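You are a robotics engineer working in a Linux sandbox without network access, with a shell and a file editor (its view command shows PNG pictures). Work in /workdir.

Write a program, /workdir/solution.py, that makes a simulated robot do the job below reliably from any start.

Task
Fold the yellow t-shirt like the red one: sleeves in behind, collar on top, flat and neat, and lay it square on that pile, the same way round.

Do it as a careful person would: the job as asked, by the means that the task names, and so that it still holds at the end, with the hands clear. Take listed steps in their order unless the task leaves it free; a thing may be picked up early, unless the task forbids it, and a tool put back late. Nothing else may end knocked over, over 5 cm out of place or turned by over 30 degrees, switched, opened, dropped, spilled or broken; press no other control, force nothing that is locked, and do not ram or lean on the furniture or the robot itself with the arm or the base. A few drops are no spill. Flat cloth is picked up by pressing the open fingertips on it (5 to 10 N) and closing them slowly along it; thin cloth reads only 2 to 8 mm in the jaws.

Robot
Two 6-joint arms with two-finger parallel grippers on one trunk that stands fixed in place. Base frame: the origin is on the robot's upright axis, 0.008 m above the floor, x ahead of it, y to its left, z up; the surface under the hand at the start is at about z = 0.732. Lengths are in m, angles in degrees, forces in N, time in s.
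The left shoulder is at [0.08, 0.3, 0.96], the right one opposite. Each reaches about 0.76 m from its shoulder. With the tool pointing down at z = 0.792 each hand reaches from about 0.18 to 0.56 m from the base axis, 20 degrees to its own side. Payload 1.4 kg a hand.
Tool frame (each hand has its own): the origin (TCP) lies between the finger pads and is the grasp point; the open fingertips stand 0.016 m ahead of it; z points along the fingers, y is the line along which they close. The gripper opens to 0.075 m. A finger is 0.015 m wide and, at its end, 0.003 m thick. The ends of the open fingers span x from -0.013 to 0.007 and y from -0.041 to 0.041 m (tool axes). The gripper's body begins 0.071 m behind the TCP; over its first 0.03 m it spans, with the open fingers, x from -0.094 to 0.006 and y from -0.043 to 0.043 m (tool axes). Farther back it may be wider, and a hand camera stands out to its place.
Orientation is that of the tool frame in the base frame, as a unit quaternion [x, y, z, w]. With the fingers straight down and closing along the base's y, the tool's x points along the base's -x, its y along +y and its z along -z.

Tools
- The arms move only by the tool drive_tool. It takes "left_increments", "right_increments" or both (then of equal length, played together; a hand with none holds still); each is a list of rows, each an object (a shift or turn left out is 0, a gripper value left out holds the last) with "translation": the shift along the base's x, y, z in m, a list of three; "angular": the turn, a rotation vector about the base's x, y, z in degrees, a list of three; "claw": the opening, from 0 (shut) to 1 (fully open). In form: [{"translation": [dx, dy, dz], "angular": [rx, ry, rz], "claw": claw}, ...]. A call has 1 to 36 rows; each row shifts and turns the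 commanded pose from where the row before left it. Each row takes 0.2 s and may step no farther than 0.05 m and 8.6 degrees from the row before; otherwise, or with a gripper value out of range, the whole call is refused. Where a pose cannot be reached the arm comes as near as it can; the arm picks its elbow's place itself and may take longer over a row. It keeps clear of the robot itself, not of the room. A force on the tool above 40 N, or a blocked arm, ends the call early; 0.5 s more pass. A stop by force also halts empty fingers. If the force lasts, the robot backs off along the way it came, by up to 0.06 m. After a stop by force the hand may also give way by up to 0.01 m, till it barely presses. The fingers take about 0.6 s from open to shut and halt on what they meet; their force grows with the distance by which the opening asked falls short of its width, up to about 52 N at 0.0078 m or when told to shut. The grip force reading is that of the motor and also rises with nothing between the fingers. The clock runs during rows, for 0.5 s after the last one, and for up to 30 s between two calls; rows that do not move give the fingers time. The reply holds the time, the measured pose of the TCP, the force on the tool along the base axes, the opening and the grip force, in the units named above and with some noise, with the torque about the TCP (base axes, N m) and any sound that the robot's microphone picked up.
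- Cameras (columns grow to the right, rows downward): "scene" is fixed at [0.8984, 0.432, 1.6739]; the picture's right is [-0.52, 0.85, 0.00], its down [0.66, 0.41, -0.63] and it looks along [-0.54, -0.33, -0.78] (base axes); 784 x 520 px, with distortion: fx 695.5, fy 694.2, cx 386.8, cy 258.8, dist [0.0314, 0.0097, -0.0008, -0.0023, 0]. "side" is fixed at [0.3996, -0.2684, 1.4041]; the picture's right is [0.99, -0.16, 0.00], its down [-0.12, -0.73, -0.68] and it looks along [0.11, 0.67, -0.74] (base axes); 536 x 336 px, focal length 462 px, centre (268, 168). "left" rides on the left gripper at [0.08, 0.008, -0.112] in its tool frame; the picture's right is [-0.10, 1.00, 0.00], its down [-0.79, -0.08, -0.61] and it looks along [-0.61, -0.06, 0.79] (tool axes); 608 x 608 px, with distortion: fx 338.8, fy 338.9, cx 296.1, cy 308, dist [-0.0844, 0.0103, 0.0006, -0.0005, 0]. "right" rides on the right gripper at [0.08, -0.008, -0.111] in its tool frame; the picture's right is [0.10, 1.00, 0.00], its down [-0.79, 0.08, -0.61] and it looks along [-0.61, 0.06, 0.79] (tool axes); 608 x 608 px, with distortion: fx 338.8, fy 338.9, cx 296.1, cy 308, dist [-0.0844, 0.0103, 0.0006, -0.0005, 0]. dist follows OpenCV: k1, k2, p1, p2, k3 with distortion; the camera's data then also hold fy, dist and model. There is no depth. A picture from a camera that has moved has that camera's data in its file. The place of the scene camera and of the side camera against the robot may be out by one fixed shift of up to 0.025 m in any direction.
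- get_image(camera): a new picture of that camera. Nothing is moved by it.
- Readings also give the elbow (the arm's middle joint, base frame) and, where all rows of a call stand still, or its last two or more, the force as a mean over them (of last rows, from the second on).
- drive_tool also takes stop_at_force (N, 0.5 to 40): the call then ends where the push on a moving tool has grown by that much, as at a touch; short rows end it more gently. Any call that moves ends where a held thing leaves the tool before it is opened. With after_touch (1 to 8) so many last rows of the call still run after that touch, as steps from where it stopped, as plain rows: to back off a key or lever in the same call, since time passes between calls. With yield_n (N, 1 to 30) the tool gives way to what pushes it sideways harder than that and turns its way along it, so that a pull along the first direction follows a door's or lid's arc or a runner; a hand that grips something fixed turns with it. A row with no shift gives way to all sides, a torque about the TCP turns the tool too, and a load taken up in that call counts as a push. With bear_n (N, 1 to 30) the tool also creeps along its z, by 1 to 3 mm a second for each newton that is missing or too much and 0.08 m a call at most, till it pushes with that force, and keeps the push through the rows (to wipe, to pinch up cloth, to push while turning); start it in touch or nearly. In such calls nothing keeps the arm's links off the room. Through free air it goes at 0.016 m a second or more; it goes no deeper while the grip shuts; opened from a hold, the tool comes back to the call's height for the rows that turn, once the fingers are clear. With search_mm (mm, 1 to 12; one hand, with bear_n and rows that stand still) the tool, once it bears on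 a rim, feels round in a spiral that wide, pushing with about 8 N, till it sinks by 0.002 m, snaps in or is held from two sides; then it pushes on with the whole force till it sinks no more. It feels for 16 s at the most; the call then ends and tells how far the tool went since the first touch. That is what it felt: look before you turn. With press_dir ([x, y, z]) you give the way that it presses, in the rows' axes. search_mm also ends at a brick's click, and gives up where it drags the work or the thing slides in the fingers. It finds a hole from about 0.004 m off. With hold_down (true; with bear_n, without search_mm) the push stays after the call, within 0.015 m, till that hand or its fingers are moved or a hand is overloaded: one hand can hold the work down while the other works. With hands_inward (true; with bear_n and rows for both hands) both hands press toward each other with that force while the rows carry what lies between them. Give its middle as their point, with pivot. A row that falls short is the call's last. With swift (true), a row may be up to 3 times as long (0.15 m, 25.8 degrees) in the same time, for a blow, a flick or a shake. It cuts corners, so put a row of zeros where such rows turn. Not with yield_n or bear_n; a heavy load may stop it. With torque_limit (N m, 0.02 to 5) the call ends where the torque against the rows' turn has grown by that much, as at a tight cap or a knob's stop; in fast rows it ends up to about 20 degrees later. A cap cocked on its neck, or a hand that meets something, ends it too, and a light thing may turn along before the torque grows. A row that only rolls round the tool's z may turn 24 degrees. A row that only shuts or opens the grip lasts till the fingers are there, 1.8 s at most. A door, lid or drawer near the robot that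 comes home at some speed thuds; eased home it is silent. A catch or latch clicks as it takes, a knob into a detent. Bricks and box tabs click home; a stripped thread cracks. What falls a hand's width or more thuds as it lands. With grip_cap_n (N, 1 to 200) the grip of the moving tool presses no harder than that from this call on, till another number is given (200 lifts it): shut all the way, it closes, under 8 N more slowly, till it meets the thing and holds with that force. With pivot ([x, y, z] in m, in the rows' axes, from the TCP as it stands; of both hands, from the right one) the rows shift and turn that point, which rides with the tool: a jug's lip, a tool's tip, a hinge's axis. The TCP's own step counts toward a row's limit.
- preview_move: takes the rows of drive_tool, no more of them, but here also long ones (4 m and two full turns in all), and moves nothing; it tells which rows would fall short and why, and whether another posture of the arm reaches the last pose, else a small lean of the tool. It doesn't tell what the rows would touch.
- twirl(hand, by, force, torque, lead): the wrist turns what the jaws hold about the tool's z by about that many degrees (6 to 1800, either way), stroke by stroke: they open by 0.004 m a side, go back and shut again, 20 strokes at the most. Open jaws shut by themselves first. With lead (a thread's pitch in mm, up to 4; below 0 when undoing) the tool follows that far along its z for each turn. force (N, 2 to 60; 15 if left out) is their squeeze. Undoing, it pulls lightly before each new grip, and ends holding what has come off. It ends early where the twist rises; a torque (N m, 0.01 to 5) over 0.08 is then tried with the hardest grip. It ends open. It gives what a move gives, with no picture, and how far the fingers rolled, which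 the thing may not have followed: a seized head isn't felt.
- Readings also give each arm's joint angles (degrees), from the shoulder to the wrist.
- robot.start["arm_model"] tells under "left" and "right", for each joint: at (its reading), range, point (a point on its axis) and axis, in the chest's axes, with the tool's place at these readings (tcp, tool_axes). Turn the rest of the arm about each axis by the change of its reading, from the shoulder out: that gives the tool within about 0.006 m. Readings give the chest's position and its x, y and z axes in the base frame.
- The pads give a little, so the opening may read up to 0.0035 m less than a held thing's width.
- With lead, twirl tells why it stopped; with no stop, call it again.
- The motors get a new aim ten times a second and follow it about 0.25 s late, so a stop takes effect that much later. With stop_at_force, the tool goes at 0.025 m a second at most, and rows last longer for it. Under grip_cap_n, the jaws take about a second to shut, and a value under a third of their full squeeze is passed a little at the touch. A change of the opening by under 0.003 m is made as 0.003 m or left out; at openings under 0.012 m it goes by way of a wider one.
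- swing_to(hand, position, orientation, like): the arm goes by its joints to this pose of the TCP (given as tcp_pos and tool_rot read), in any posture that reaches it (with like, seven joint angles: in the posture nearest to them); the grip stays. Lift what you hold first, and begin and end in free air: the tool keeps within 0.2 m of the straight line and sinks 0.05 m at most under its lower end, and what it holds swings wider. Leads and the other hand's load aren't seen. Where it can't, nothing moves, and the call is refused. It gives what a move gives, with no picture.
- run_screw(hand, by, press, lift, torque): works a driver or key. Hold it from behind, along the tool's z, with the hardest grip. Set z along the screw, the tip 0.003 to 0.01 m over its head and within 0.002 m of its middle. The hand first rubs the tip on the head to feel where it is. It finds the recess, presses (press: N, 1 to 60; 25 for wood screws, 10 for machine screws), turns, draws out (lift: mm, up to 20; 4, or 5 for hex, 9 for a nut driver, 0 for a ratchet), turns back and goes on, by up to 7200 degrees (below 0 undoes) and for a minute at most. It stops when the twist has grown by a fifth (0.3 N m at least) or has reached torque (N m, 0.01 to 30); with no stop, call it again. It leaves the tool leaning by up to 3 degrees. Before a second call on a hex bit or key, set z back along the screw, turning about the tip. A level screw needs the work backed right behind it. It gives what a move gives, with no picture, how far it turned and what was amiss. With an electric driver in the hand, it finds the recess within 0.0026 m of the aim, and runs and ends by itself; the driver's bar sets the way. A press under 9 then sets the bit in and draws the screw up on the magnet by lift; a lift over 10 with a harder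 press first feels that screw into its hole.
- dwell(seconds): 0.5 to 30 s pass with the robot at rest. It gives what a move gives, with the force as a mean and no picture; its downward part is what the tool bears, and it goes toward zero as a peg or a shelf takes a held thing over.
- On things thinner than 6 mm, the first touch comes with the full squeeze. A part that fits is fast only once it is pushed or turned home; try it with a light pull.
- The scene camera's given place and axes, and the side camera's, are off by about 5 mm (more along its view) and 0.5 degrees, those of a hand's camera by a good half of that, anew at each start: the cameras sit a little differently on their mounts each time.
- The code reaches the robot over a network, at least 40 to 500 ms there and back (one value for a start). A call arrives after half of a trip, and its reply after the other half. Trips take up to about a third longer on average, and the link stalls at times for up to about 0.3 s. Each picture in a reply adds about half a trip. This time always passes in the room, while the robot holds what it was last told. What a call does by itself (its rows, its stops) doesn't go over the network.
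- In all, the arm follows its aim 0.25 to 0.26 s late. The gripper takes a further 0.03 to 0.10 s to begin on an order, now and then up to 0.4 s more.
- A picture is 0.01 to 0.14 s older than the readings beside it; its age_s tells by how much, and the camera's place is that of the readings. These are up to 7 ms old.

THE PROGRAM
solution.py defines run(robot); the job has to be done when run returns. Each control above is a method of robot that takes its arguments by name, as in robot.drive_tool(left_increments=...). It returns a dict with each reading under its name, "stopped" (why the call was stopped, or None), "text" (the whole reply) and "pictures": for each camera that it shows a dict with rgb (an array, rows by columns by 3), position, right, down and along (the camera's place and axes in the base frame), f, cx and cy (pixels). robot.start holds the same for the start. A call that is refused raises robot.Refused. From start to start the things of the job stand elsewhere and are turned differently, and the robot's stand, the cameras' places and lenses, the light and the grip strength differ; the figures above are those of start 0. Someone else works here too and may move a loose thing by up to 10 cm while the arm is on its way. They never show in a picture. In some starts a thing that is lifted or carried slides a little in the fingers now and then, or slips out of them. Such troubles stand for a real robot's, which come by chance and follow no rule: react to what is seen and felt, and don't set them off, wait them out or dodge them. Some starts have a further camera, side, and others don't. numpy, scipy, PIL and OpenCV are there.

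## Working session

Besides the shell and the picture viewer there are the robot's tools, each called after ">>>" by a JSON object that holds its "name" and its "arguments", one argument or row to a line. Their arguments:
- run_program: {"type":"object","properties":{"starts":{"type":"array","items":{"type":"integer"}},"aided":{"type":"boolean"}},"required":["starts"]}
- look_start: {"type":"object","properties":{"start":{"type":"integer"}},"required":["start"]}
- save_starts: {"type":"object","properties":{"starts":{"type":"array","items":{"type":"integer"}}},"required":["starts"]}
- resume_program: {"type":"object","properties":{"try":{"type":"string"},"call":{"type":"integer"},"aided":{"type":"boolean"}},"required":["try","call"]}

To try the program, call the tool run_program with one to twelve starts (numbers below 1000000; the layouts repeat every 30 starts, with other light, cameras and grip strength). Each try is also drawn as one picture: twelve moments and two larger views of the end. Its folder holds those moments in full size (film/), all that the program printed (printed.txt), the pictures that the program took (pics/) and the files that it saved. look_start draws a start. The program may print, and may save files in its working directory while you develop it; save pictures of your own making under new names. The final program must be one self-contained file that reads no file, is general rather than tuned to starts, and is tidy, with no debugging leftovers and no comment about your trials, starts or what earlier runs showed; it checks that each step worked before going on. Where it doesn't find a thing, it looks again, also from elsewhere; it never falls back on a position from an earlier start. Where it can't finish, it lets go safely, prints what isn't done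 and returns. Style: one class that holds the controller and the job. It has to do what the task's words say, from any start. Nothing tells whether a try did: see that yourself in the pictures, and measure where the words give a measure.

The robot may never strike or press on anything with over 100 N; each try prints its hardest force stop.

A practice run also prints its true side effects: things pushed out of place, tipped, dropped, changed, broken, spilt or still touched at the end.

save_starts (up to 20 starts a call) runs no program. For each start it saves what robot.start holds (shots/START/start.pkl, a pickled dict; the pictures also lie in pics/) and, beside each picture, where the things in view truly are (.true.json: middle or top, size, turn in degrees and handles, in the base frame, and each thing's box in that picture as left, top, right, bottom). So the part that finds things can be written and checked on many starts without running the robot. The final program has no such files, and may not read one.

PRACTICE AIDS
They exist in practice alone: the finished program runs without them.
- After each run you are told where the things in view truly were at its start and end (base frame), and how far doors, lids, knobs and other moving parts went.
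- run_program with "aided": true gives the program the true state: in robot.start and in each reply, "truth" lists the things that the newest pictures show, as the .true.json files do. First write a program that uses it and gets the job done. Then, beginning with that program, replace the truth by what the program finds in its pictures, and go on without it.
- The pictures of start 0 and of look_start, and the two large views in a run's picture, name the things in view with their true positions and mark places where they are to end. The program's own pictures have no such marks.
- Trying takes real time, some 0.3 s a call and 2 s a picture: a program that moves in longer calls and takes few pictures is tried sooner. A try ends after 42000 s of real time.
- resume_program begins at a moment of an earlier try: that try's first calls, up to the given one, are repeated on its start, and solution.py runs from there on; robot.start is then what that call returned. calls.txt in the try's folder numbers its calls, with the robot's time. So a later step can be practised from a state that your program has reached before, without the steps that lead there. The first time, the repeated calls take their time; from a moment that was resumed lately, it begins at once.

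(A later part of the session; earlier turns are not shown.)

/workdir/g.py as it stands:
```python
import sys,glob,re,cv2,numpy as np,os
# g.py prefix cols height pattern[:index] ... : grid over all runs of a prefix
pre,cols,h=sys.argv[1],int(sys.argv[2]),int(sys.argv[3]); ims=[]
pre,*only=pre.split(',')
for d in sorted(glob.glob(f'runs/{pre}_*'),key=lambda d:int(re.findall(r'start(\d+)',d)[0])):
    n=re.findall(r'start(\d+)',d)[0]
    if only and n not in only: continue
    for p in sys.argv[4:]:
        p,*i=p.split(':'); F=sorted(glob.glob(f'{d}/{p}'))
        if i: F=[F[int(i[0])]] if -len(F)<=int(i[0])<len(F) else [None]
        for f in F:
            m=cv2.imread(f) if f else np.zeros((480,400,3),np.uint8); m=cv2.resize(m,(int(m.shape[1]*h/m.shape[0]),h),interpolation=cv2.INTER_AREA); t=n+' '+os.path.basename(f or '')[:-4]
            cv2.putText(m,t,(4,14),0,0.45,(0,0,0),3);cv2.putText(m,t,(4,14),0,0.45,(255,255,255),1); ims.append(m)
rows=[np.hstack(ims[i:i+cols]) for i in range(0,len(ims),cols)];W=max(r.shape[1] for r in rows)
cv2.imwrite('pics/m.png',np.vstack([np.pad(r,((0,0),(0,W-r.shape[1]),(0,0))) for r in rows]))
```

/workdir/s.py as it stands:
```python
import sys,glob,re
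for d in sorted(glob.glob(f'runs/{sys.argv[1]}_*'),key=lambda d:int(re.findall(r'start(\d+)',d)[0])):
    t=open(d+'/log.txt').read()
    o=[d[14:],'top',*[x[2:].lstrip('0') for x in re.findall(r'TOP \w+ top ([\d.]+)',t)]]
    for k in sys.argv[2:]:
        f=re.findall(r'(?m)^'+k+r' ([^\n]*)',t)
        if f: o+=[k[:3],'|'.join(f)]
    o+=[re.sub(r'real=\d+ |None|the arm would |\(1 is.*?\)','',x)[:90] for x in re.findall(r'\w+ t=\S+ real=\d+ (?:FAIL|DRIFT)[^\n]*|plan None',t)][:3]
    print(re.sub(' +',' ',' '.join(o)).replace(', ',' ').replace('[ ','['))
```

>>> {"name": "run_program", "arguments": {
  "starts": [242,272,247,277,253,244,255,252,254,259,258,246],
  "aided": true
}}

```text
start 242: the program ran to its end; ended at 234 s after 143 calls; force stops 0; side effects: none; picture: runs/027_start242/film.png
truly, at the start (base frame, m): yellow t-shirt middle [0.448, 0.079, 0.751], its own corners (two of the hem, then the upper outer ends) [[0.253, -0.084, 0.751], [0.234, 0.217, 0.752], [0.535, 0.315, 0.752], [0.563, -0.144, 0.752]], the middle of its top edge [0.628, 0.09, 0.751], 100% lying open; folded red t-shirt middle [0.545, -0.316, 0.779], turned -116.0 degrees; folded white t-shirt middle [0.546, -0.311, 0.759], turned -119.0 degrees
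truly, at the end (base frame, m): yellow t-shirt middle [0.541, -0.32, 0.803], its own corners (two of the hem, then the upper outer ends) [[0.62, -0.335, 0.796], [0.614, -0.341, 0.791], [0.575, -0.293, 0.801], [0.553, -0.37, 0.814]], the middle of its top edge [0.635, -0.353, 0.793], 27% lying open; folded red t-shirt middle [0.545, -0.316, 0.779], turned -116.0 degrees; folded white t-shirt middle [0.546, -0.311, 0.759], turned -119.0 degrees

start 272: the program ran to its end; ended at 263 s after 143 calls; force stops 0; side effects: none; picture: runs/027_start272/film.png
truly, at the start (base frame, m): yellow t-shirt middle [0.448, 0.079, 0.735], its own corners (two of the hem, then the upper outer ends) [[0.253, -0.084, 0.735], [0.234, 0.217, 0.736], [0.535, 0.315, 0.736], [0.563, -0.144, 0.736]], the middle of its top edge [0.628, 0.09, 0.735], 100% lying open; folded red t-shirt middle [0.545, -0.316, 0.764], turned -116.0 degrees; folded white t-shirt middle [0.546, -0.311, 0.743], turned -119.0 degrees
truly, at the end (base frame, m): yellow t-shirt middle [0.537, -0.31, 0.786], its own corners (two of the hem, then the upper outer ends) [[0.618, -0.332, 0.785], [0.596, -0.386, 0.775], [0.568, -0.287, 0.783], [0.543, -0.355, 0.794]], the middle of its top edge [0.625, -0.355, 0.776], 29% lying open; folded red t-shirt middle [0.545, -0.316, 0.764], turned -116.0 degrees; folded white t-shirt middle [0.546, -0.311, 0.743], turned -119.0 degrees

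start 247: the program ran to its end; ended at 271 s after 134 calls; force stops 0; side effects: none; picture: runs/027_start247/film.png
truly, at the start (base frame, m): yellow t-shirt middle [0.487, 0.091, 0.752], its own corners (two of the hem, then the upper outer ends) [[0.252, -0.005, 0.751], [0.325, 0.287, 0.752], [0.642, 0.29, 0.753], [0.529, -0.157, 0.753]], the middle of its top edge [0.662, 0.048, 0.751], 100% lying open; folded red t-shirt middle [0.506, -0.295, 0.78], turned -48.0 degrees; folded white t-shirt middle [0.505, -0.292, 0.76], turned -51.0 degrees
truly, at the end (base frame, m): yellow t-shirt middle [0.476, -0.302, 0.804], its own corners (two of the hem, then the upper outer ends) [[0.537, -0.224, 0.8], [0.532, -0.248, 0.792], [0.448, -0.257, 0.799], [0.526, -0.33, 0.804]], the middle of its top edge [0.554, -0.239, 0.804], 24% lying open; folded red t-shirt middle [0.506, -0.295, 0.78], turned -48.0 degrees; folded white t-shirt middle [0.505, -0.292, 0.76], turned -51.0 degrees

start 277: the program ran to its end; ended at 271 s after 134 calls; force stops 0; side effects: none; picture: runs/027_start277/film.png
truly, at the start (base frame, m): yellow t-shirt middle [0.487, 0.091, 0.751], its own corners (two of the hem, then the upper outer ends) [[0.252, -0.005, 0.751], [0.325, 0.287, 0.751], [0.642, 0.29, 0.752], [0.529, -0.157, 0.752]], the middle of its top edge [0.662, 0.048, 0.751], 100% lying open; folded red t-shirt middle [0.506, -0.295, 0.779], turned -48.0 degrees; folded white t-shirt middle [0.505, -0.292, 0.759], turned -51.0 degrees
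truly, at the end (base frame, m): yellow t-shirt middle [0.481, -0.303, 0.802], its own corners (two of the hem, then the upper outer ends) [[0.526, -0.228, 0.8], [0.587, -0.285, 0.796], [0.466, -0.274, 0.798], [0.529, -0.32, 0.812]], the middle of its top edge [0.551, -0.233, 0.794], 26% lying open; folded red t-shirt middle [0.506, -0.295, 0.779], turned -48.0 degrees; folded white t-shirt middle [0.505, -0.292, 0.759], turned -51.0 degrees

start 253: the program ran to its end; ended at 257 s after 143 calls; force stops 0; side effects: none; picture: runs/027_start253/film.png
truly, at the start (base frame, m): yellow t-shirt middle [0.408, 0.089, 0.743], its own corners (two of the hem, then the upper outer ends) [[0.206, -0.065, 0.743], [0.2, 0.236, 0.743], [0.505, 0.321, 0.744], [0.513, -0.139, 0.744]], the middle of its top edge [0.588, 0.093, 0.742], 100% lying open; folded red t-shirt middle [0.492, -0.323, 0.771], turned -116.0 degrees; folded white t-shirt middle [0.494, -0.32, 0.751], turned -119.0 degrees
truly, at the end (base frame, m): yellow t-shirt middle [0.48, -0.321, 0.794], its own corners (two of the hem, then the upper outer ends) [[0.56, -0.342, 0.788], [0.53, -0.35, 0.783], [0.519, -0.296, 0.791], [0.483, -0.372, 0.802]], the middle of its top edge [0.575, -0.365, 0.783], 28% lying open; folded red t-shirt middle [0.492, -0.323, 0.771], turned -116.0 degrees; folded white t-shirt middle [0.494, -0.32, 0.751], turned -119.0 degrees

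start 244: the program ran to its end; ended at 248 s after 143 calls; force stops 0; side effects: none; picture: runs/027_start244/film.png
truly, at the start (base frame, m): yellow t-shirt middle [0.422, 0.039, 0.752], its own corners (two of the hem, then the upper outer ends) [[0.243, -0.141, 0.751], [0.197, 0.157, 0.752], [0.487, 0.282, 0.752], [0.558, -0.173, 0.752]], the middle of its top edge [0.6, 0.067, 0.751], 100% lying open; folded red t-shirt middle [0.391, -0.372, 0.78], turned -114.0 degrees; folded white t-shirt middle [0.392, -0.368, 0.759], turned -117.0 degrees
truly, at the end (base frame, m): yellow t-shirt middle [0.383, -0.368, 0.803], its own corners (two of the hem, then the upper outer ends) [[0.468, -0.392, 0.799], [0.447, -0.407, 0.791], [0.412, -0.338, 0.799], [0.391, -0.417, 0.814]], the middle of its top edge [0.475, -0.405, 0.792], 28% lying open; folded red t-shirt middle [0.391, -0.372, 0.78], turned -114.0 degrees; folded white t-shirt middle [0.392, -0.368, 0.759], turned -117.0 degrees

start 255: the program ran to its end; ended at 247 s after 134 calls; force stops 0; side effects: none; picture: runs/027_start255/film.png
truly, at the start (base frame, m): yellow t-shirt middle [0.512, 0.019, 0.743], its own corners (two of the hem, then the upper outer ends) [[0.324, -0.152, 0.743], [0.293, 0.147, 0.744], [0.589, 0.258, 0.744], [0.637, -0.2, 0.744]], the middle of its top edge [0.692, 0.037, 0.743], 100% lying open; folded red t-shirt middle [0.354, -0.411, 0.772], turned -115.0 degrees; folded white t-shirt middle [0.358, -0.409, 0.751], turned -118.0 degrees
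truly, at the end (base frame, m): yellow t-shirt middle [0.348, -0.4, 0.794], its own corners (two of the hem, then the upper outer ends) [[0.437, -0.412, 0.79], [0.407, -0.486, 0.783], [0.385, -0.367, 0.792], [0.348, -0.437, 0.799]], the middle of its top edge [0.438, -0.444, 0.783], 28% lying open; folded red t-shirt middle [0.354, -0.411, 0.772], turned -115.0 degrees; folded white t-shirt middle [0.358, -0.409, 0.751], turned -118.0 degrees

start 252: the program ran to its end; ended at 255 s after 153 calls; force stops 0; side effects: none; picture: runs/027_start252/film.png
truly, at the start (base frame, m): yellow t-shirt middle [0.398, 0.018, 0.747], its own corners (two of the hem, then the upper outer ends) [[0.203, -0.145, 0.747], [0.184, 0.156, 0.748], [0.485, 0.254, 0.748], [0.513, -0.205, 0.748]], the middle of its top edge [0.578, 0.029, 0.747], 100% lying open; folded red t-shirt middle [0.271, -0.335, 0.776], turned -95.0 degrees; folded white t-shirt middle [0.276, -0.33, 0.755], turned -97.0 degrees
truly, at the end (base frame, m): yellow t-shirt middle [0.267, -0.336, 0.797], its own corners (two of the hem, then the upper outer ends) [[0.351, -0.308, 0.795], [0.346, -0.43, 0.766], [0.29, -0.296, 0.795], [0.29, -0.377, 0.8]], the middle of its top edge [0.365, -0.324, 0.789], 30% lying open; folded red t-shirt middle [0.271, -0.335, 0.776], turned -95.0 degrees; folded white t-shirt middle [0.276, -0.33, 0.755], turned -97.0 degrees

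start 254: the program ran to its end; ended at 243 s after 134 calls; force stops 0; side effects: none; picture: runs/027_start254/film.png
truly, at the start (base frame, m): yellow t-shirt middle [0.476, 0.041, 0.739], its own corners (two of the hem, then the upper outer ends) [[0.286, -0.129, 0.738], [0.257, 0.171, 0.739], [0.554, 0.28, 0.739], [0.599, -0.178, 0.739]], the middle of its top edge [0.655, 0.058, 0.738], 100% lying open; folded red t-shirt middle [0.457, -0.337, 0.767], turned -71.0 degrees; folded white t-shirt middle [0.46, -0.327, 0.746], turned -73.0 degrees
truly, at the end (base frame, m): yellow t-shirt middle [0.445, -0.335, 0.789], its own corners (two of the hem, then the upper outer ends) [[0.521, -0.28, 0.786], [0.532, -0.32, 0.778], [0.452, -0.284, 0.786], [0.481, -0.372, 0.799]], the middle of its top edge [0.536, -0.292, 0.784], 27% lying open; folded red t-shirt middle [0.457, -0.337, 0.767], turned -71.0 degrees; folded white t-shirt middle [0.46, -0.327, 0.746], turned -73.0 degrees

start 259: the program ran to its end; ended at 245 s after 134 calls; force stops 0; side effects: none; picture: runs/027_start259/film.png
truly, at the start (base frame, m): yellow t-shirt middle [0.468, -0.022, 0.738], its own corners (two of the hem, then the upper outer ends) [[0.253, -0.158, 0.738], [0.274, 0.142, 0.739], [0.585, 0.2, 0.739], [0.553, -0.259, 0.739]], the middle of its top edge [0.648, -0.035, 0.738], 100% lying open; folded red t-shirt middle [0.41, -0.453, 0.767], turned -74.0 degrees; folded white t-shirt middle [0.414, -0.443, 0.746], turned -77.0 degrees
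truly, at the end (base frame, m): yellow t-shirt middle [0.401, -0.447, 0.788], its own corners (two of the hem, then the upper outer ends) [[0.471, -0.395, 0.786], [0.512, -0.482, 0.778], [0.404, -0.402, 0.787], [0.436, -0.483, 0.794]], the middle of its top edge [0.494, -0.41, 0.78], 27% lying open; folded red t-shirt middle [0.41, -0.453, 0.767], turned -74.0 degrees; folded white t-shirt middle [0.414, -0.443, 0.746], turned -77.0 degrees

start 258: the program ran to its end; ended at 262 s after 164 calls; force stops 0; side effects: none; picture: runs/027_start258/film.png
truly, at the start (base frame, m): yellow t-shirt middle [0.387, 0.123, 0.735], its own corners (two of the hem, then the upper outer ends) [[0.197, -0.046, 0.734], [0.169, 0.254, 0.735], [0.466, 0.362, 0.736], [0.509, -0.097, 0.736]], the middle of its top edge [0.566, 0.14, 0.734], 100% lying open; folded red t-shirt middle [0.268, -0.369, 0.763], turned -87.0 degrees; folded white t-shirt middle [0.274, -0.364, 0.743], turned -90.0 degrees
truly, at the end (base frame, m): yellow t-shirt middle [0.261, -0.372, 0.785], its own corners (two of the hem, then the upper outer ends) [[0.352, -0.34, 0.782], [0.357, -0.423, 0.783], [0.262, -0.327, 0.784], [0.281, -0.419, 0.792]], the middle of its top edge [0.356, -0.38, 0.778], 26% lying open; folded red t-shirt middle [0.268, -0.369, 0.763], turned -87.0 degrees; folded white t-shirt middle [0.274, -0.364, 0.743], turned -90.0 degrees

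start 246: the program ran to its end; ended at 340 s after 193 calls; force stops 0; side effects: none; picture: runs/027_start246/film.png
truly, at the start (base frame, m): yellow t-shirt middle [0.469, -0.093, 0.734], its own corners (two of the hem, then the upper outer ends) [[0.236, -0.195, 0.734], [0.303, 0.099, 0.734], [0.619, 0.109, 0.735], [0.517, -0.34, 0.735]], the middle of its top edge [0.645, -0.133, 0.733], 100% lying open; folded red t-shirt middle [0.344, -0.508, 0.762], turned -122.0 degrees; folded white t-shirt middle [0.346, -0.507, 0.742], turned -124.0 degrees
truly, at the end (base frame, m): yellow t-shirt middle [0.332, -0.505, 0.785], its own corners (two of the hem, then the upper outer ends) [[0.429, -0.541, 0.78], [0.352, -0.628, 0.77], [0.369, -0.466, 0.782], [0.315, -0.554, 0.792]], the middle of its top edge [0.411, -0.568, 0.777], 27% lying open; folded red t-shirt middle [0.344, -0.508, 0.762], turned -122.0 degrees; folded white t-shirt middle [0.346, -0.507, 0.742], turned -124.0 degrees
```

```bash
cd /workdir; python3 s.py 027 PACKET CARRY HELD END | cut -c1-250; for d in runs/027*; do grep WRONG $d/log.txt | tail -1; done | tr '\n' ' '; python3 g.py 027 9 165 'T*packet*:-1' 'T*end*:0' 'T*end*:1'
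```

```text
242 top 26 29 35 84 76 PAC [199 183] -2.6 CAR 55 28 20 HEL 0.0082 15.6 END [7 -8] 8 [188 179] [-85 103 -103 89]|[5 -8] 7 [190 176] [-93 105 -103 86]
244 top 24 25 37 87 72 PAC [199 177] -3.8 CAR 40 28 20 HEL 0.0084 18.8 END [0 -4] 2 [196 181] [-96 100 -97 85]|[-2 -3] 1 [198 175] [-100 98 -90 86]
246 top 22 27 47 78 72 PAC [198 172] 2.9 CAR 20 28 20 HEL 0.0083 24.6 END [3 -11] -6 [196 175] [-101 105 -104 83]|[0 -9] -7 [196 175] [-101 103 -103 82] pinch t=160.8 FAIL ['row 15 (row 15: meet the other arm; short by 0.009 m and 0.0 degrees) pinch 
247 top 27 26 44 89 75 PAC [197 177] -4.7 CAR 0 28 20 HEL 0.0088 21.2 END [-14 6] 1 [190 158] [-111 82 -72 85]|[-16 10] -0 [192 156] [-112 80 -69 88]
252 top 24 27 35 80 77 PAC [199 177] -1.9 CAR 0 28 32 HEL 0.0072 55.2 END [3 -12] 6 [194 203] [-103 102 -110 93]|[5 -12] 8 [192 205] [-102 104 -110 99] travel t=180.9 FAIL ['row 12 (row 12: joint 4 at its end ; short by 0.024 m and 7.0 degree pat t=2
253 top 28 28 40 79 72 PAC [204 179] -3.3 CAR 50 28 20 HEL 0.0078 22.5 END [6 -9] 1 [197 176] [-91 105 -98 80]|[5 -5] -1 [200 174] [-96 105 -92 81]
254 top 23 26 34 82 72 PAC [198 172] -3.2 CAR 5 28 20 HEL 0.0084 50.3 END [-2 -1] 1 [194 177] [-100 95 -89 88]|[-2 3] 3 [197 171] [-104 98 -82 92]
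255 top 25 32 45 84 73 PAC [200 184] -2.7 CAR 30 28 20 HEL 0.0084 21.5 END [5 0] -1 [193 182] [-93 100 -90 93]|[-1 2] 2 [198 178] [-99 99 -86 93]
258 top 33 33 31 85 70 PAC [193 180] -0.2 CAR 10 28 20 HEL 0.0083 13.7 END [-3 -6] -1 [185 183] [-95 90 -98 86]|[1 -2] 0 [190 176] [-94 96 -90 86] travel t=189.4 FAIL ['row 13 (row 13: joint 4 at its end ; short by 0.024 m and 7.0 degree pat t=247.0 
259 top 25 26 40 88 77 PAC [200 180] 1.6 CAR 0 28 20 HEL 0.009 28.3 END [5 2] 7 [194 178] [-101 107 -81 93]|[2 4] 7 [198 176] [-104 106 -82 95]
272 top 24 34 39 88 74 PAC [197 184] -2.8 CAR 55 28 20 HEL 0.0083 17.5 END [3 -1] -1 [194 183] [-95 99 -92 92]|[-2 -2] -1 [194 182] [-99 95 -93 90]
277 top 25 31 40 96 76 PAC [199 179] -3.7 CAR 0 28 20 HEL 0.007 43.9 END [-13 4] 5 [190 182] [-113 86 -82 97]|[-15 5] 5 [195 184] [-118 86 -83 98]
WRONG 0 WRONG 4 WRONG 0 WRONG 0 WRONG 0 WRONG 0 WRONG 6 WRONG 0 WRONG 0 WRONG 3 WRONG 2 WRONG 0 
```

View /workdir/pics/m.png

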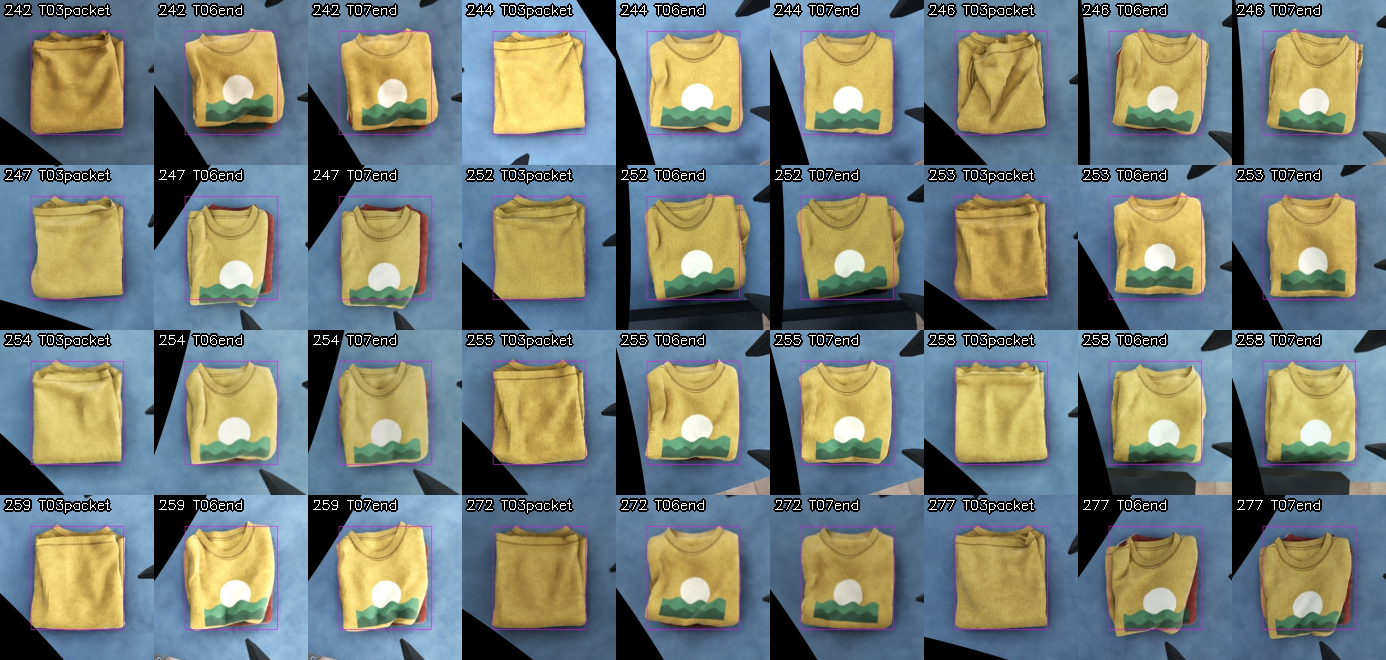

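```bash
cd /workdir && cat mk.sh && cat src/a_head.py
```

```text
cd /workdir; cat src/a_head.py $(ls src/b_*.py 2>/dev/null) src/dev.py exp.py > solution.py; python3 -c "import solution"; date
"""Folds a t-shirt that lies back up and lays it on a pile of folded ones."""
import re
from contextlib import suppress
from itertools import product
from types import SimpleNamespace as Record

import cv2
import numpy as np
from scipy.ndimage import map_coordinates
from scipy.optimize import minimize
from scipy.spatial.transform import Rotation

UP = np.array([0.0, 0.0, 1.0])
SIDE = {"left": 1, "right": -1}
OTHER = {"left": "right", "right": "left"}

OPEN = 0.075                                        # widest opening of the jaws
TIP = np.array([-0.003, 0.0, 0.016])                # between the fingertips, tool frame
CAMERA = np.array([0.083, 0.0, -0.127])             # from the fingertips, tool axes
STIFFNESS = np.array([80.0, 80, 80, 10, 10, 10])    # of the joints, N m / rad
STICTION = np.radians([0.13, 0.38, 0.38, 0.2, 0.25, 0.25])
TRUNK_EDGE = np.array([0.095, 0.0, -0.065])         # its upper front edge, from an arm's first joint
HAND_BALLS = np.array([[0.085, 0, -0.135, 0.032], [-0.045, 0.02, -0.105, 0.04], [-0.045, -0.02, -0.105, 0.04],
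                       [0, 0, -0.147, 0.06], [0, 0, -0.04, 0.032]])     # from the fingertips, with radius
LEANS = sorted(product(range(-32, 61, 4), (0, -8, 8)), key=lambda lean: abs(lean[0]) + 2 * abs(lean[1]))
# What is fitted for each arm: joint zeros, sags, shift of the arm, shift and turn of its camera.
FIT_SPREAD = [0.01] * 3 + [0.05, 0.03, 0.035] + [0.002] * 3 + [0.03] * 3 + [0.003, 0.003, 0.006] + [0.005] * 3

HEM_CLEAR = 0.236                                   # least x at which both hands can take the hem
HEM_BITE = 0.021
PACKET_RIM = 0.015                                  # height of the folded shirt's outline
PILE_RIM = 0.035                                    # height of the top shirt's outline
CELL = 0.002                                        # of the top-down map
MAP_X, MAP_Y = np.meshgrid(np.arange(0.9, 0.08, -CELL), np.arange(0.7, -0.8, -CELL), indexing="ij")


def heading(degrees):
    return np.array([np.cos(np.radians(degrees)), np.sin(np.radians(degrees)), 0.0])


def bearing(vector):
    return np.degrees(np.arctan2(vector[1], vector[0]))


def wrap(degrees):
    return (degrees + 180) % 360 - 180


def attitude(yaw, pitch=0.0, roll=0.0):
    """Fingers down, hand facing yaw; they lean ahead by pitch and to its left by roll."""
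    return Rotation.from_euler("ZXY", [yaw, roll, -pitch], degrees=True).as_matrix() * [-1, 1, -1]


def flipped(yaw, skew, dip, lean):
    """The hand on a packet that lies to its left (lean 1), hangs from it (0) or lies to its right (-1)."""
    return Rotation.from_euler("Z", yaw, degrees=True).as_matrix() @ Rotation.from_euler(
        "XYX", [90 * lean, -skew, -dip * lean], degrees=True).as_matrix() * [-1, 1, -1]


def turn(rotvec):
    return cv2.Rodrigues(np.asarray(rotvec, float))[0]


def turn_between(start, end):
    return Rotation.from_matrix(end @ start.T).as_rotvec()


def pose(tip, axes, width, press=0.0, rows=1):
    """A waypoint: true fingertip place, tool axes, opening, downward push in N, fewest rows."""
    return Record(tip=np.array(tip, float), axes=axes, width=width, press=press, rows=rows)


def frame(origin, yaw):
    """A level frame: u runs along yaw (hem to collar), v to the left of it."""
    return Record(origin=np.array(origin, float), yaw=yaw, axes=np.array([heading(yaw), heading(yaw + 90), UP]))


def spot(within, u, v, z=0.0):
    return within.origin + np.array([u, v, z]) @ within.axes


def local(within, points):
    return ((points - within.origin) @ within.axes[:2].T).T


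def map_distance(point):
    return np.hypot(MAP_X - point[0], MAP_Y - point[1])


class ShirtFolder:
    def __init__(self, robot):
        self.robot = robot
        self.reading = robot.start
        self.table = 0.74
        self.bare_table = np.zeros(MAP_X.shape, np.uint8)
        self.table_top = self.cloth = self.shirt = self.cut = self.pile = None
        self.arms = {hand: self.build_arm(hand) for hand in SIDE}
        for hand in SIDE:
            self.resync(hand)

    # ------------------------------------------------------------------ kinematics

    def build_arm(self, hand):
        model = self.robot.start["arm_model"][hand]
        chest = np.array(self.robot.start["chest position"])
        used = [i for i, axis in enumerate(model["axis"]) if np.linalg.norm(axis) > 0.5]
        axis = np.array(model["axis"])[used]
        axes = Rotation.from_matrix(np.array(model["tool_axes"]).T).as_matrix()
        return Record(used=used, at=np.radians(model["at"])[used], range=np.radians(model["range"])[used],
                      point=np.array(model["point"])[used] + chest,
                      axis=axis / np.linalg.norm(axis, axis=1)[:, None],
                      tip=np.array(model["tcp"]) + chest + axes @ TIP, axes=axes,
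                      fit=np.zeros(18), way=np.zeros(6), width=OPEN, adrift=False)

    def joints(self, hand):
        return np.radians(self.reading[hand + "_joint angles"])[self.arms[hand].used]

    def forward(self, hand, q):
        """Fingertip, tool axes, Jacobian at the fingertip and the joints' places."""
        arm = self.arms[hand]
        rot, shift, points, axes = np.eye(3), np.zeros(3), np.zeros((6, 3)), np.zeros((6, 3))
        for i in range(6):
            points[i], axes[i] = rot @ arm.point[i] + shift, rot @ arm.axis[i]
            rot = rot @ turn(arm.axis[i] * (q[i] - arm.at[i]))
            shift = points[i] - rot @ arm.point[i]
        tip = rot @ arm.tip + shift
        return tip, rot @ arm.axes, np.vstack([np.cross(axes, tip - points).T, axes.T]), points

    def inverse(self, hand, tip, axes, q=None):
        """True joint angles for a true pose, and whether they reach it."""
        arm = self.arms[hand]
        tip = tip - arm.fit[9:12]
        if q is None:
            swing = np.radians(bearing(tip - arm.point[0])) * arm.axis[0, 2]
            q = np.r_[swing, np.radians([35, 90, 40, 90, 0])]
        weight = np.array([1, 1, 1, 0.2, 0.2, 0.2])
        for _ in range(25):
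            at, at_axes, jacobian, _ = self.forward(hand, q)
            error = np.r_[tip - at, turn_between(at_axes, axes)] * weight
            if np.linalg.norm(error) < 2e-4:
                return q, True
            jacobian = jacobian * weight[:, None]
            step = np.linalg.solve(jacobian.T @ jacobian + 1e-4 * np.eye(6), jacobian.T @ error)
            q = np.clip(q + step * min(1, 0.5 / np.abs(step).max()), *arm.range.T)
        return q, False

    def error_terms(self, hand, q):
        """Maps six zero errors and three sags under gravity to the joints' errors."""
        tip, _, jacobian, points = self.forward(hand, q)
        masses = np.array([1.0, 0.6, 0.4, 0.4, 0.6])
        centres = np.vstack([points[2:], (tip + points[5]) / 2])
        terms = np.eye(6, 9)
        for j in (1, 2, 3):
            lever = masses[j - 1:] @ (centres[j - 1:] - points[j])
            terms[j, 5 + j] = np.cross(lever, -9.8 * UP) @ jacobian[3:, j]
        return terms

    def joint_error(self, hand, q):
        return self.error_terms(hand, q) @ self.arms[hand].fit[:9]

    def twist_terms(self, hand, q, point):
        """Maps the joints' errors and a shift of the arm to the shift and turn of a point on the tool."""
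        _, _, jacobian, points = self.forward(hand, q)
        by_joint = np.vstack([np.cross(jacobian[3:].T, point - points).T, jacobian[3:]])
        return np.c_[by_joint @ self.error_terms(hand, q), np.eye(6, 3)]

    def true_pose(self, hand):
        axes = Rotation.from_quat(self.reading[hand + "_tool_rot"]).as_matrix()
        tip = self.reading[hand + "_tcp_pos"] + axes @ TIP
        twist = self.twist_terms(hand, self.joints(hand), tip) @ self.arms[hand].fit[:12]
        return pose(tip + twist[:3], turn(twist[3:]) @ axes, self.arms[hand].width)

    def comfortable(self, hand, tip, axes):
        """Whether a pose is reached well inside the joints' ranges and clear of the trunk."""
        arm = self.arms[hand]
        if np.linalg.norm(tip - 0.18 * axes[:, 2] - arm.point[0]) > 0.57:
            return False
        q, reached = self.inverse(hand, tip, axes)
        q = q - self.joint_error(hand, q)
        low, high = arm.range.T + np.radians([[5, 5, 22, 5, 12, 4], [-5, -5, -12, -4, -12, -4]])
        if not reached or np.any(q < low) or np.any(q > high):
            return False
        tip, axes = self.forward(hand, q)[:2]
        beyond = np.maximum(tip + HAND_BALLS[:, :3] @ axes.T - arm.point[0] - TRUNK_EDGE, 0)
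        return bool(np.all(np.hypot(beyond[:, 0], beyond[:, 2]) > HAND_BALLS[:, 3]))

    # ---------------------------------------------------------------------- motion

    def resync(self, hand, way=0.0):
        """Works the commanded pose out from the measured one, which lags by friction the way the joints went."""
        arm, q = self.arms[hand], self.joints(hand)
        lag = self.forward(hand, q)[2] @ (STICTION * way)
        arm.command = (self.reading[hand + "_tcp_pos"] + lag[:3],
                       turn(lag[3:]) @ Rotation.from_quat(self.reading[hand + "_tool_rot"]).as_matrix())
        arm.goal, arm.q, arm.way = self.true_pose(hand), q + self.joint_error(hand, q), way

    def anchor(self, hand):
        """Gives the commanded pose outright, so that the robot's and this program's agree exactly."""
        arm = self.arms[hand]
        with suppress(self.robot.Refused):
            self.reading = self.robot.swing_to(
                hand=hand, position=arm.command[0].tolist(), like=list(self.reading[hand + "_joint angles"]),
                orientation=Rotation.from_matrix(arm.command[1]).as_quat().tolist())
            arm.adrift = False

    def row_to(self, hand, goal):
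        """One row toward a true pose, allowing for joint errors, friction and the push asked."""
        arm = self.arms[hand]
        q, _ = self.inverse(hand, goal.tip, goal.axes, arm.q)
        arm.way = np.clip(arm.way + (q - arm.q) / np.radians(0.4), -1, 1)
        tip, axes, jacobian, _ = self.forward(hand, q)
        aim = q - self.joint_error(hand, q) + STICTION * arm.way - goal.press * jacobian[2] / STIFFNESS
        aim_tip, aim_axes = self.forward(hand, aim)[:2]
        axes = aim_axes @ axes.T @ goal.axes
        tcp = goal.tip - arm.fit[9:12] + aim_tip - tip - axes @ TIP
        shift, spin = tcp - arm.command[0], turn_between(arm.command[1], axes)
        shift *= min(1, 0.0495 / (np.linalg.norm(shift) + 1e-9))
        spin *= min(1, np.radians(8.5) / (np.linalg.norm(spin) + 1e-9))
        row = {"translation": shift.tolist(), "angular": np.degrees(spin).tolist()}
        if goal.width != arm.width:
            row["claw"] = float(np.clip(goal.width / OPEN, 0, 1))
        arm.command = (arm.command[0] + shift, turn(spin) @ arm.command[1])
        arm.q, arm.goal, arm.width, goal.way = q, goal, goal.width, arm.way
        return row

    def move(self, paths, step=0.035, patience=0):
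        """Plays a list of waypoints for each hand named; False at a stop or after more short rows than patience."""
        goals = {hand: [self.arms[hand].goal] for hand in paths}
        for ends in zip(*paths.values()):
            starts = [part[-1] for part in goals.values()]
            spins = [turn_between(a.axes, b.axes) for a, b in zip(starts, ends)]
            count = int(np.ceil(max(max(np.linalg.norm(b.tip - a.tip) / step, np.degrees(np.linalg.norm(s)) / 7.5,
                                        b.rows) for a, b, s in zip(starts, ends, spins))))
            for part, a, b, spin in zip(goals.values(), starts, ends, spins):
                part += [pose(a.tip + t * (b.tip - a.tip), turn(t * spin) @ a.axes, a.width + t * (b.width - a.width),
                              a.press + t * (b.press - a.press)) for t in np.linspace(0, 1, count + 1)[1:]]
        first, total = 1, max(map(len, goals.values()))
        while first < total:
            self.reading = self.robot.drive_tool(**{
                hand + "_increments": [self.row_to(hand, goal) for goal in part[first:first + 36]]
                for hand, part in goals.items()})
            stopped = self.reading["stopped"]
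            if not stopped and "out of reach" not in self.reading["text"]:
                first += 36
                continue
            row = re.search(r"row (\d+)", self.reading["text"])
            first = min(total, first + (max(1, int(row[1])) if row else 36))
            for hand, part in goals.items():
                self.arms[hand].width, self.arms[hand].adrift = part[first - 1].width, True
                self.resync(hand, 0.0 if stopped else part[first - 1].way)
            if stopped or not patience:
                return False
            patience -= 1
        return True

    def travel(self, goals):
        """Takes hands to poses through free air, their joints turning evenly."""
        paths = {}
        for hand, goal in goals.items():
            arm = self.arms[hand]
            paths[hand] = []
            for q in np.linspace(arm.q, self.inverse(hand, goal.tip, goal.axes)[0], 5)[1:-1]:
                tip, axes = self.forward(hand, q)[:2]
                tip = tip + arm.fit[9:12]
                tip[2] = max(tip[2], min(arm.goal.tip[2], goal.tip[2]))
                paths[hand].append(pose(tip, axes, goal.width))
            paths[hand].append(goal)
        arrived = self.move(paths, step=0.045)
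        for hand in goals:
            if arrived and self.arms[hand].adrift:
                self.anchor(hand)
        return arrived

    def rest(self):
        self.reading = self.robot.dwell(seconds=0.5)

    def step_aside(self, hand):
        return self.travel({hand: pose([0.27, 0.35 * SIDE[hand], 1.01], attitude(-45 * SIDE[hand], 18), OPEN)})

    def touch_table(self, hand, place):
        """Feels for the bare table at a place; lists the touch, if there was one, for adjust."""
        arm = self.arms[hand]
        above = pose(place + 0.1 * UP, attitude(bearing(place - arm.point[0])), 0)
        self.travel({hand: above})
        self.move({hand: [pose(place + 0.02 * UP, above.axes, 0)]})
        self.reading = self.robot.drive_tool(
            **{hand + "_increments": [{"translation": [0, 0, -0.003]}] * 20}, stop_at_force=7)
        self.resync(hand)
        terms = self.twist_terms(hand, self.joints(hand), arm.goal.tip)[2]
        touched = self.reading["stopped"] and abs(arm.goal.tip[2] - self.table) < 0.012
        felt = [(hand, arm.goal.tip[2] - terms @ arm.fit[:12], terms)] if touched else []
        self.move({hand: [above]})
        return felt

    # --------------------------------------------------------------------- cameras

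    def picture(self, hand):
        """A picture of a hand's camera, with what is needed to correct its pose."""
        shot = self.robot.get_image(camera=hand)["pictures"][hand]
        place = np.array(shot["position"], float)
        axes = Rotation.from_matrix(np.array([shot["right"], shot["down"], shot["along"]]).T).as_matrix()
        terms = np.c_[self.twist_terms(hand, self.joints(hand), place), np.kron(np.eye(2), axes)]
        return Record(hand=hand, shot=shot, rgb=np.asarray(shot["rgb"]), place=place, axes=axes, terms=terms)

    def camera_pose(self, view):
        twist = view.terms @ self.arms[view.hand].fit
        return view.place + twist[:3], turn(twist[3:]) @ view.axes

    def project(self, view, points):
        place, axes = self.camera_pose(view)
        seen = ((points - place) @ axes).astype(np.float32)
        depth = np.maximum(seen[..., 2], 1e-3)
        x, y = np.clip(seen[..., 0] / depth, -1.6, 1.6), np.clip(seen[..., 1] / depth, -1.6, 1.6)
        shot = view.shot
        k1, k2, p1, p2, k3 = map(float, shot.get("dist", np.zeros(5)))
        r2 = x * x + y * y
        gain = 1 + r2 * (k1 + r2 * (k2 + r2 * k3))
        return ((x * gain + 2 * p1 * x * y + p2 * (r2 + 2 * x * x)) * shot["f"] + shot["cx"],
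                (y * gain + p1 * (r2 + 2 * y * y) + 2 * p2 * x * y) * shot.get("fy", shot["f"]) + shot["cy"])

    def from_above(self, view, image, height):
        """An image of a view laid onto the map, as if all that it shows lay at that height."""
        columns, rows = self.project(view, np.stack([MAP_X, MAP_Y, np.full_like(MAP_X, height)], -1))
        return cv2.remap(image, columns.astype(np.float32), rows.astype(np.float32), cv2.INTER_LINEAR)

    @staticmethod
    def colours(view):
        """Masks of the yellow shirt, the red shirt and the table top."""
        hue, saturation, value = cv2.split(cv2.cvtColor(cv2.GaussianBlur(view.rgb, (0, 0), 0.8), cv2.COLOR_RGB2HSV))
        return Record(yellow=(hue >= 15) & (hue <= 38) & (saturation > 70) & (value > 60),
                      red=((hue <= 8) | (hue >= 168)) & (saturation > 95) & (value > 55),
                      table=(hue >= 90) & (hue <= 120) & (saturation > 50) & (value > 70))

    # ----------------------------------------------------------------- calibration

    def table_grain(self, view):
        """The table's mottle in a view, from above, and where it is seen."""
        bare = cv2.erode(self.colours(view).table.astype(np.float32), np.ones((7, 7)))
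        grey = np.log(cv2.GaussianBlur(view.rgb.astype(np.float32).sum(2), (0, 0), 0.8) + 10)
        grey, bare = cv2.split(self.from_above(view, cv2.merge([grey, bare]), self.table))
        near = map_distance(view.place) < 2.3 * (view.place[2] - self.table)
        bare = cv2.erode(((bare > 0.99) & near).astype(np.float32), np.ones((5, 5)))
        fine, coarse = (cv2.GaussianBlur(grey * bare, (0, 0), s) / (cv2.GaussianBlur(bare, (0, 0), s) + 1e-6)
                        for s in (1, 4))
        return np.clip(fine - coarse, -0.03, 0.03) * bare, cv2.blur(bare, (37, 37))

    @staticmethod
    def match_grain(first, second, search):
        """Rows of (row, column) in one map and (row, column) of the same mottle in the other."""
        half, found = 18, []
        padded = cv2.copyMakeBorder(second[0], *[search] * 4, cv2.BORDER_CONSTANT)
        shared = ((first[1] > 0.8) & (second[1] > 0.6))[half:-half:half, half:-half:half]
        for i, j in np.argwhere(shared) * half:
            size = 2 * half + 1
            score = cv2.matchTemplate(padded[i:i + size + 2 * search, j:j + size + 2 * search],
                                      first[0][i:i + size, j:j + size], cv2.TM_CCORR_NORMED)
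            a, b = np.unravel_index(score.argmax(), score.shape)
            if score[a, b] > 0.55 and 0 < min(a, b) and max(a, b) < 2 * search:
                da, db = ((s[2] - s[0]) / (4 * s[1] - 2 * s[0] - 2 * s[2] + 1e-9)
                          for s in (score[a - 1:a + 2, b], score[a, b - 1:b + 2]))
                found.append((i + half, j + half, i + half + a + da - search, j + half + b + db - search))
        found = np.array(found).reshape(-1, 4)
        if len(found) < 7:
            return found[:0]
        warp, agree = cv2.findHomography(found[:, :2], found[:, 2:], cv2.RANSAC, 1.0)
        if warp is None or agree.sum() < 7:
            return found[:0]
        found = found[agree[:, 0] > 0]
        return found[np.linspace(0, len(found) - 1, min(len(found), 24)).astype(int)]

    def match_views(self, views, search):
        """Pairs of sight lines, in their cameras' axes, that meet on the table."""
        grains = [self.table_grain(view) for view in views]
        indices, rays = [np.zeros((0, 2), int)], [np.zeros((0, 2, 3))]
        for i in range(len(views)):
            for j in range(i):
                found = self.match_grain(grains[i], grains[j], search)
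                pair = []
                for k, cells in ((i, found[:, :2]), (j, found[:, 2:])):
                    place, axes = self.camera_pose(views[k])
                    pair.append((self.places(cells) - place) @ axes)
                indices.append(np.tile([i, j], (len(found), 1)))
                rays.append(np.stack(pair, 1))
        return np.vstack(indices), np.vstack(rays)

    def places(self, cells):
        """Places on the table of map cells given as rows of (row, column)."""
        return np.c_[[MAP_X[0, 0], MAP_Y[0, 0]] - cells * CELL, np.full(len(cells), self.table)]

    def adjust(self, views, matches, touches=()):
        """Fits both arms' errors and the table's height to matched sight lines and touches."""
        indices, rays = matches
        spread = np.r_[FIT_SPREAD, FIT_SPREAD, 0.03]
        prior = np.r_[np.zeros(36), self.table]
        ahead = {}
        for hand, arm in self.arms.items():
            tip = arm.point[0] + [0.32, 0, -0.1]
            ahead[hand] = self.twist_terms(hand, self.inverse(hand, tip, attitude(0))[0], tip)[:3]

        def misfit(values):
            self.arms["left"].fit, self.arms["right"].fit, self.table = values[:18], values[18:36], values[36]
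            places, axes = (np.array(part)[indices] for part in zip(*map(self.camera_pose, views)))
            sight = np.einsum("nkij,nkj->nki", axes, rays)
            height = places[..., 2:] - self.table
            hits = places[..., :2] - sight[..., :2] * height / sight[..., 2:]
            felt = [(z + terms @ self.arms[hand].fit[:12] - self.table) / 0.0001 for hand, z, terms in touches]
            tips_off = np.ravel([ahead[hand] @ arm.fit[:12] for hand, arm in self.arms.items()])
            return np.r_[((hits[:, 0] - hits[:, 1]) / height.sum(1)).ravel() / 0.002,
                         felt, 8 * tips_off / 0.003, 8 * (values - prior) / spread]

        values = np.r_[self.arms["left"].fit, self.arms["right"].fit, self.table]
        for _ in range(8):
            rest = misfit(values)
            slope = np.array([(misfit(values + 1e-6 * unit) - rest) / 1e-6 for unit in np.eye(37)]).T
            weight = np.where(np.arange(len(rest)) < 2 * len(rays), 1 / np.sqrt(1 + rest ** 2), 1)
            values = values - np.linalg.solve(slope.T @ (slope * weight[:, None]), slope.T @ (weight * rest))
        return np.median(np.abs(misfit(values)[:2 * len(rays)])) if len(rays) else np.inf

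    def look(self, x=0.28, y=0.21, z=1.06, yaw=-25, pitch=18, roll=0):
        """Pictures from both hands: the left one at this pose, the right one at its mirror image."""
        goals = {hand: pose([x, s * y, z], attitude(s * yaw, pitch, s * roll), OPEN) for hand, s in SIDE.items()}
        if not self.travel(goals):
            for hand, goal in goals.items():
                self.travel({hand: goal})
        self.rest()
        return [self.picture(hand) for hand in SIDE]

    def calibrate(self):
        """Finds how far the arms' readings are off, from the table's mottle in several views."""
        views = []
        for where in ((0.30, 0.30, 0.99, -65, 5, 0), (0.36, 0.17, 0.93, -20, 0, 10), (0.42, 0.13, 0.98, -10, 20, 0),
                      (0.42, 0.28, 0.92, 0, 15, -20), (0.30, 0.30, 0.98, 60, 0, 0), (0.30, 0.17, 0.98, 35, 10, -15),
                      (0.25, 0.20, 1.02, -15, 8, 0), ()):
            views += self.look(*where)
        for search in (28, 6):
            matches = self.match_views(views, search)
            self.adjust(views, matches)
        bare = np.max([self.table_grain(view)[1] for view in views], 0) > 0.95
        bare = self.places(np.argwhere(cv2.erode(bare.astype(np.uint8), np.ones((5, 5)))))
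        touches = []
        for hand, arm in self.arms.items():
            away = np.linalg.norm((bare - arm.point[0])[:, :2], axis=1)
            cost = np.abs(away - 0.38) + 0.1 * np.abs(bare[:, 1] - 0.2 * SIDE[hand]) + (bare[:, 0] < 0.29)
            touches += self.touch_table(hand, bare[cost.argmin()])
            self.step_aside(hand)
        quality = self.adjust(views, matches, touches)
        for hand, arm in self.arms.items():
            arm.goal = self.true_pose(hand)
        self.note("cal", quality, self.table, [t[1] for t in touches])
        return views
```

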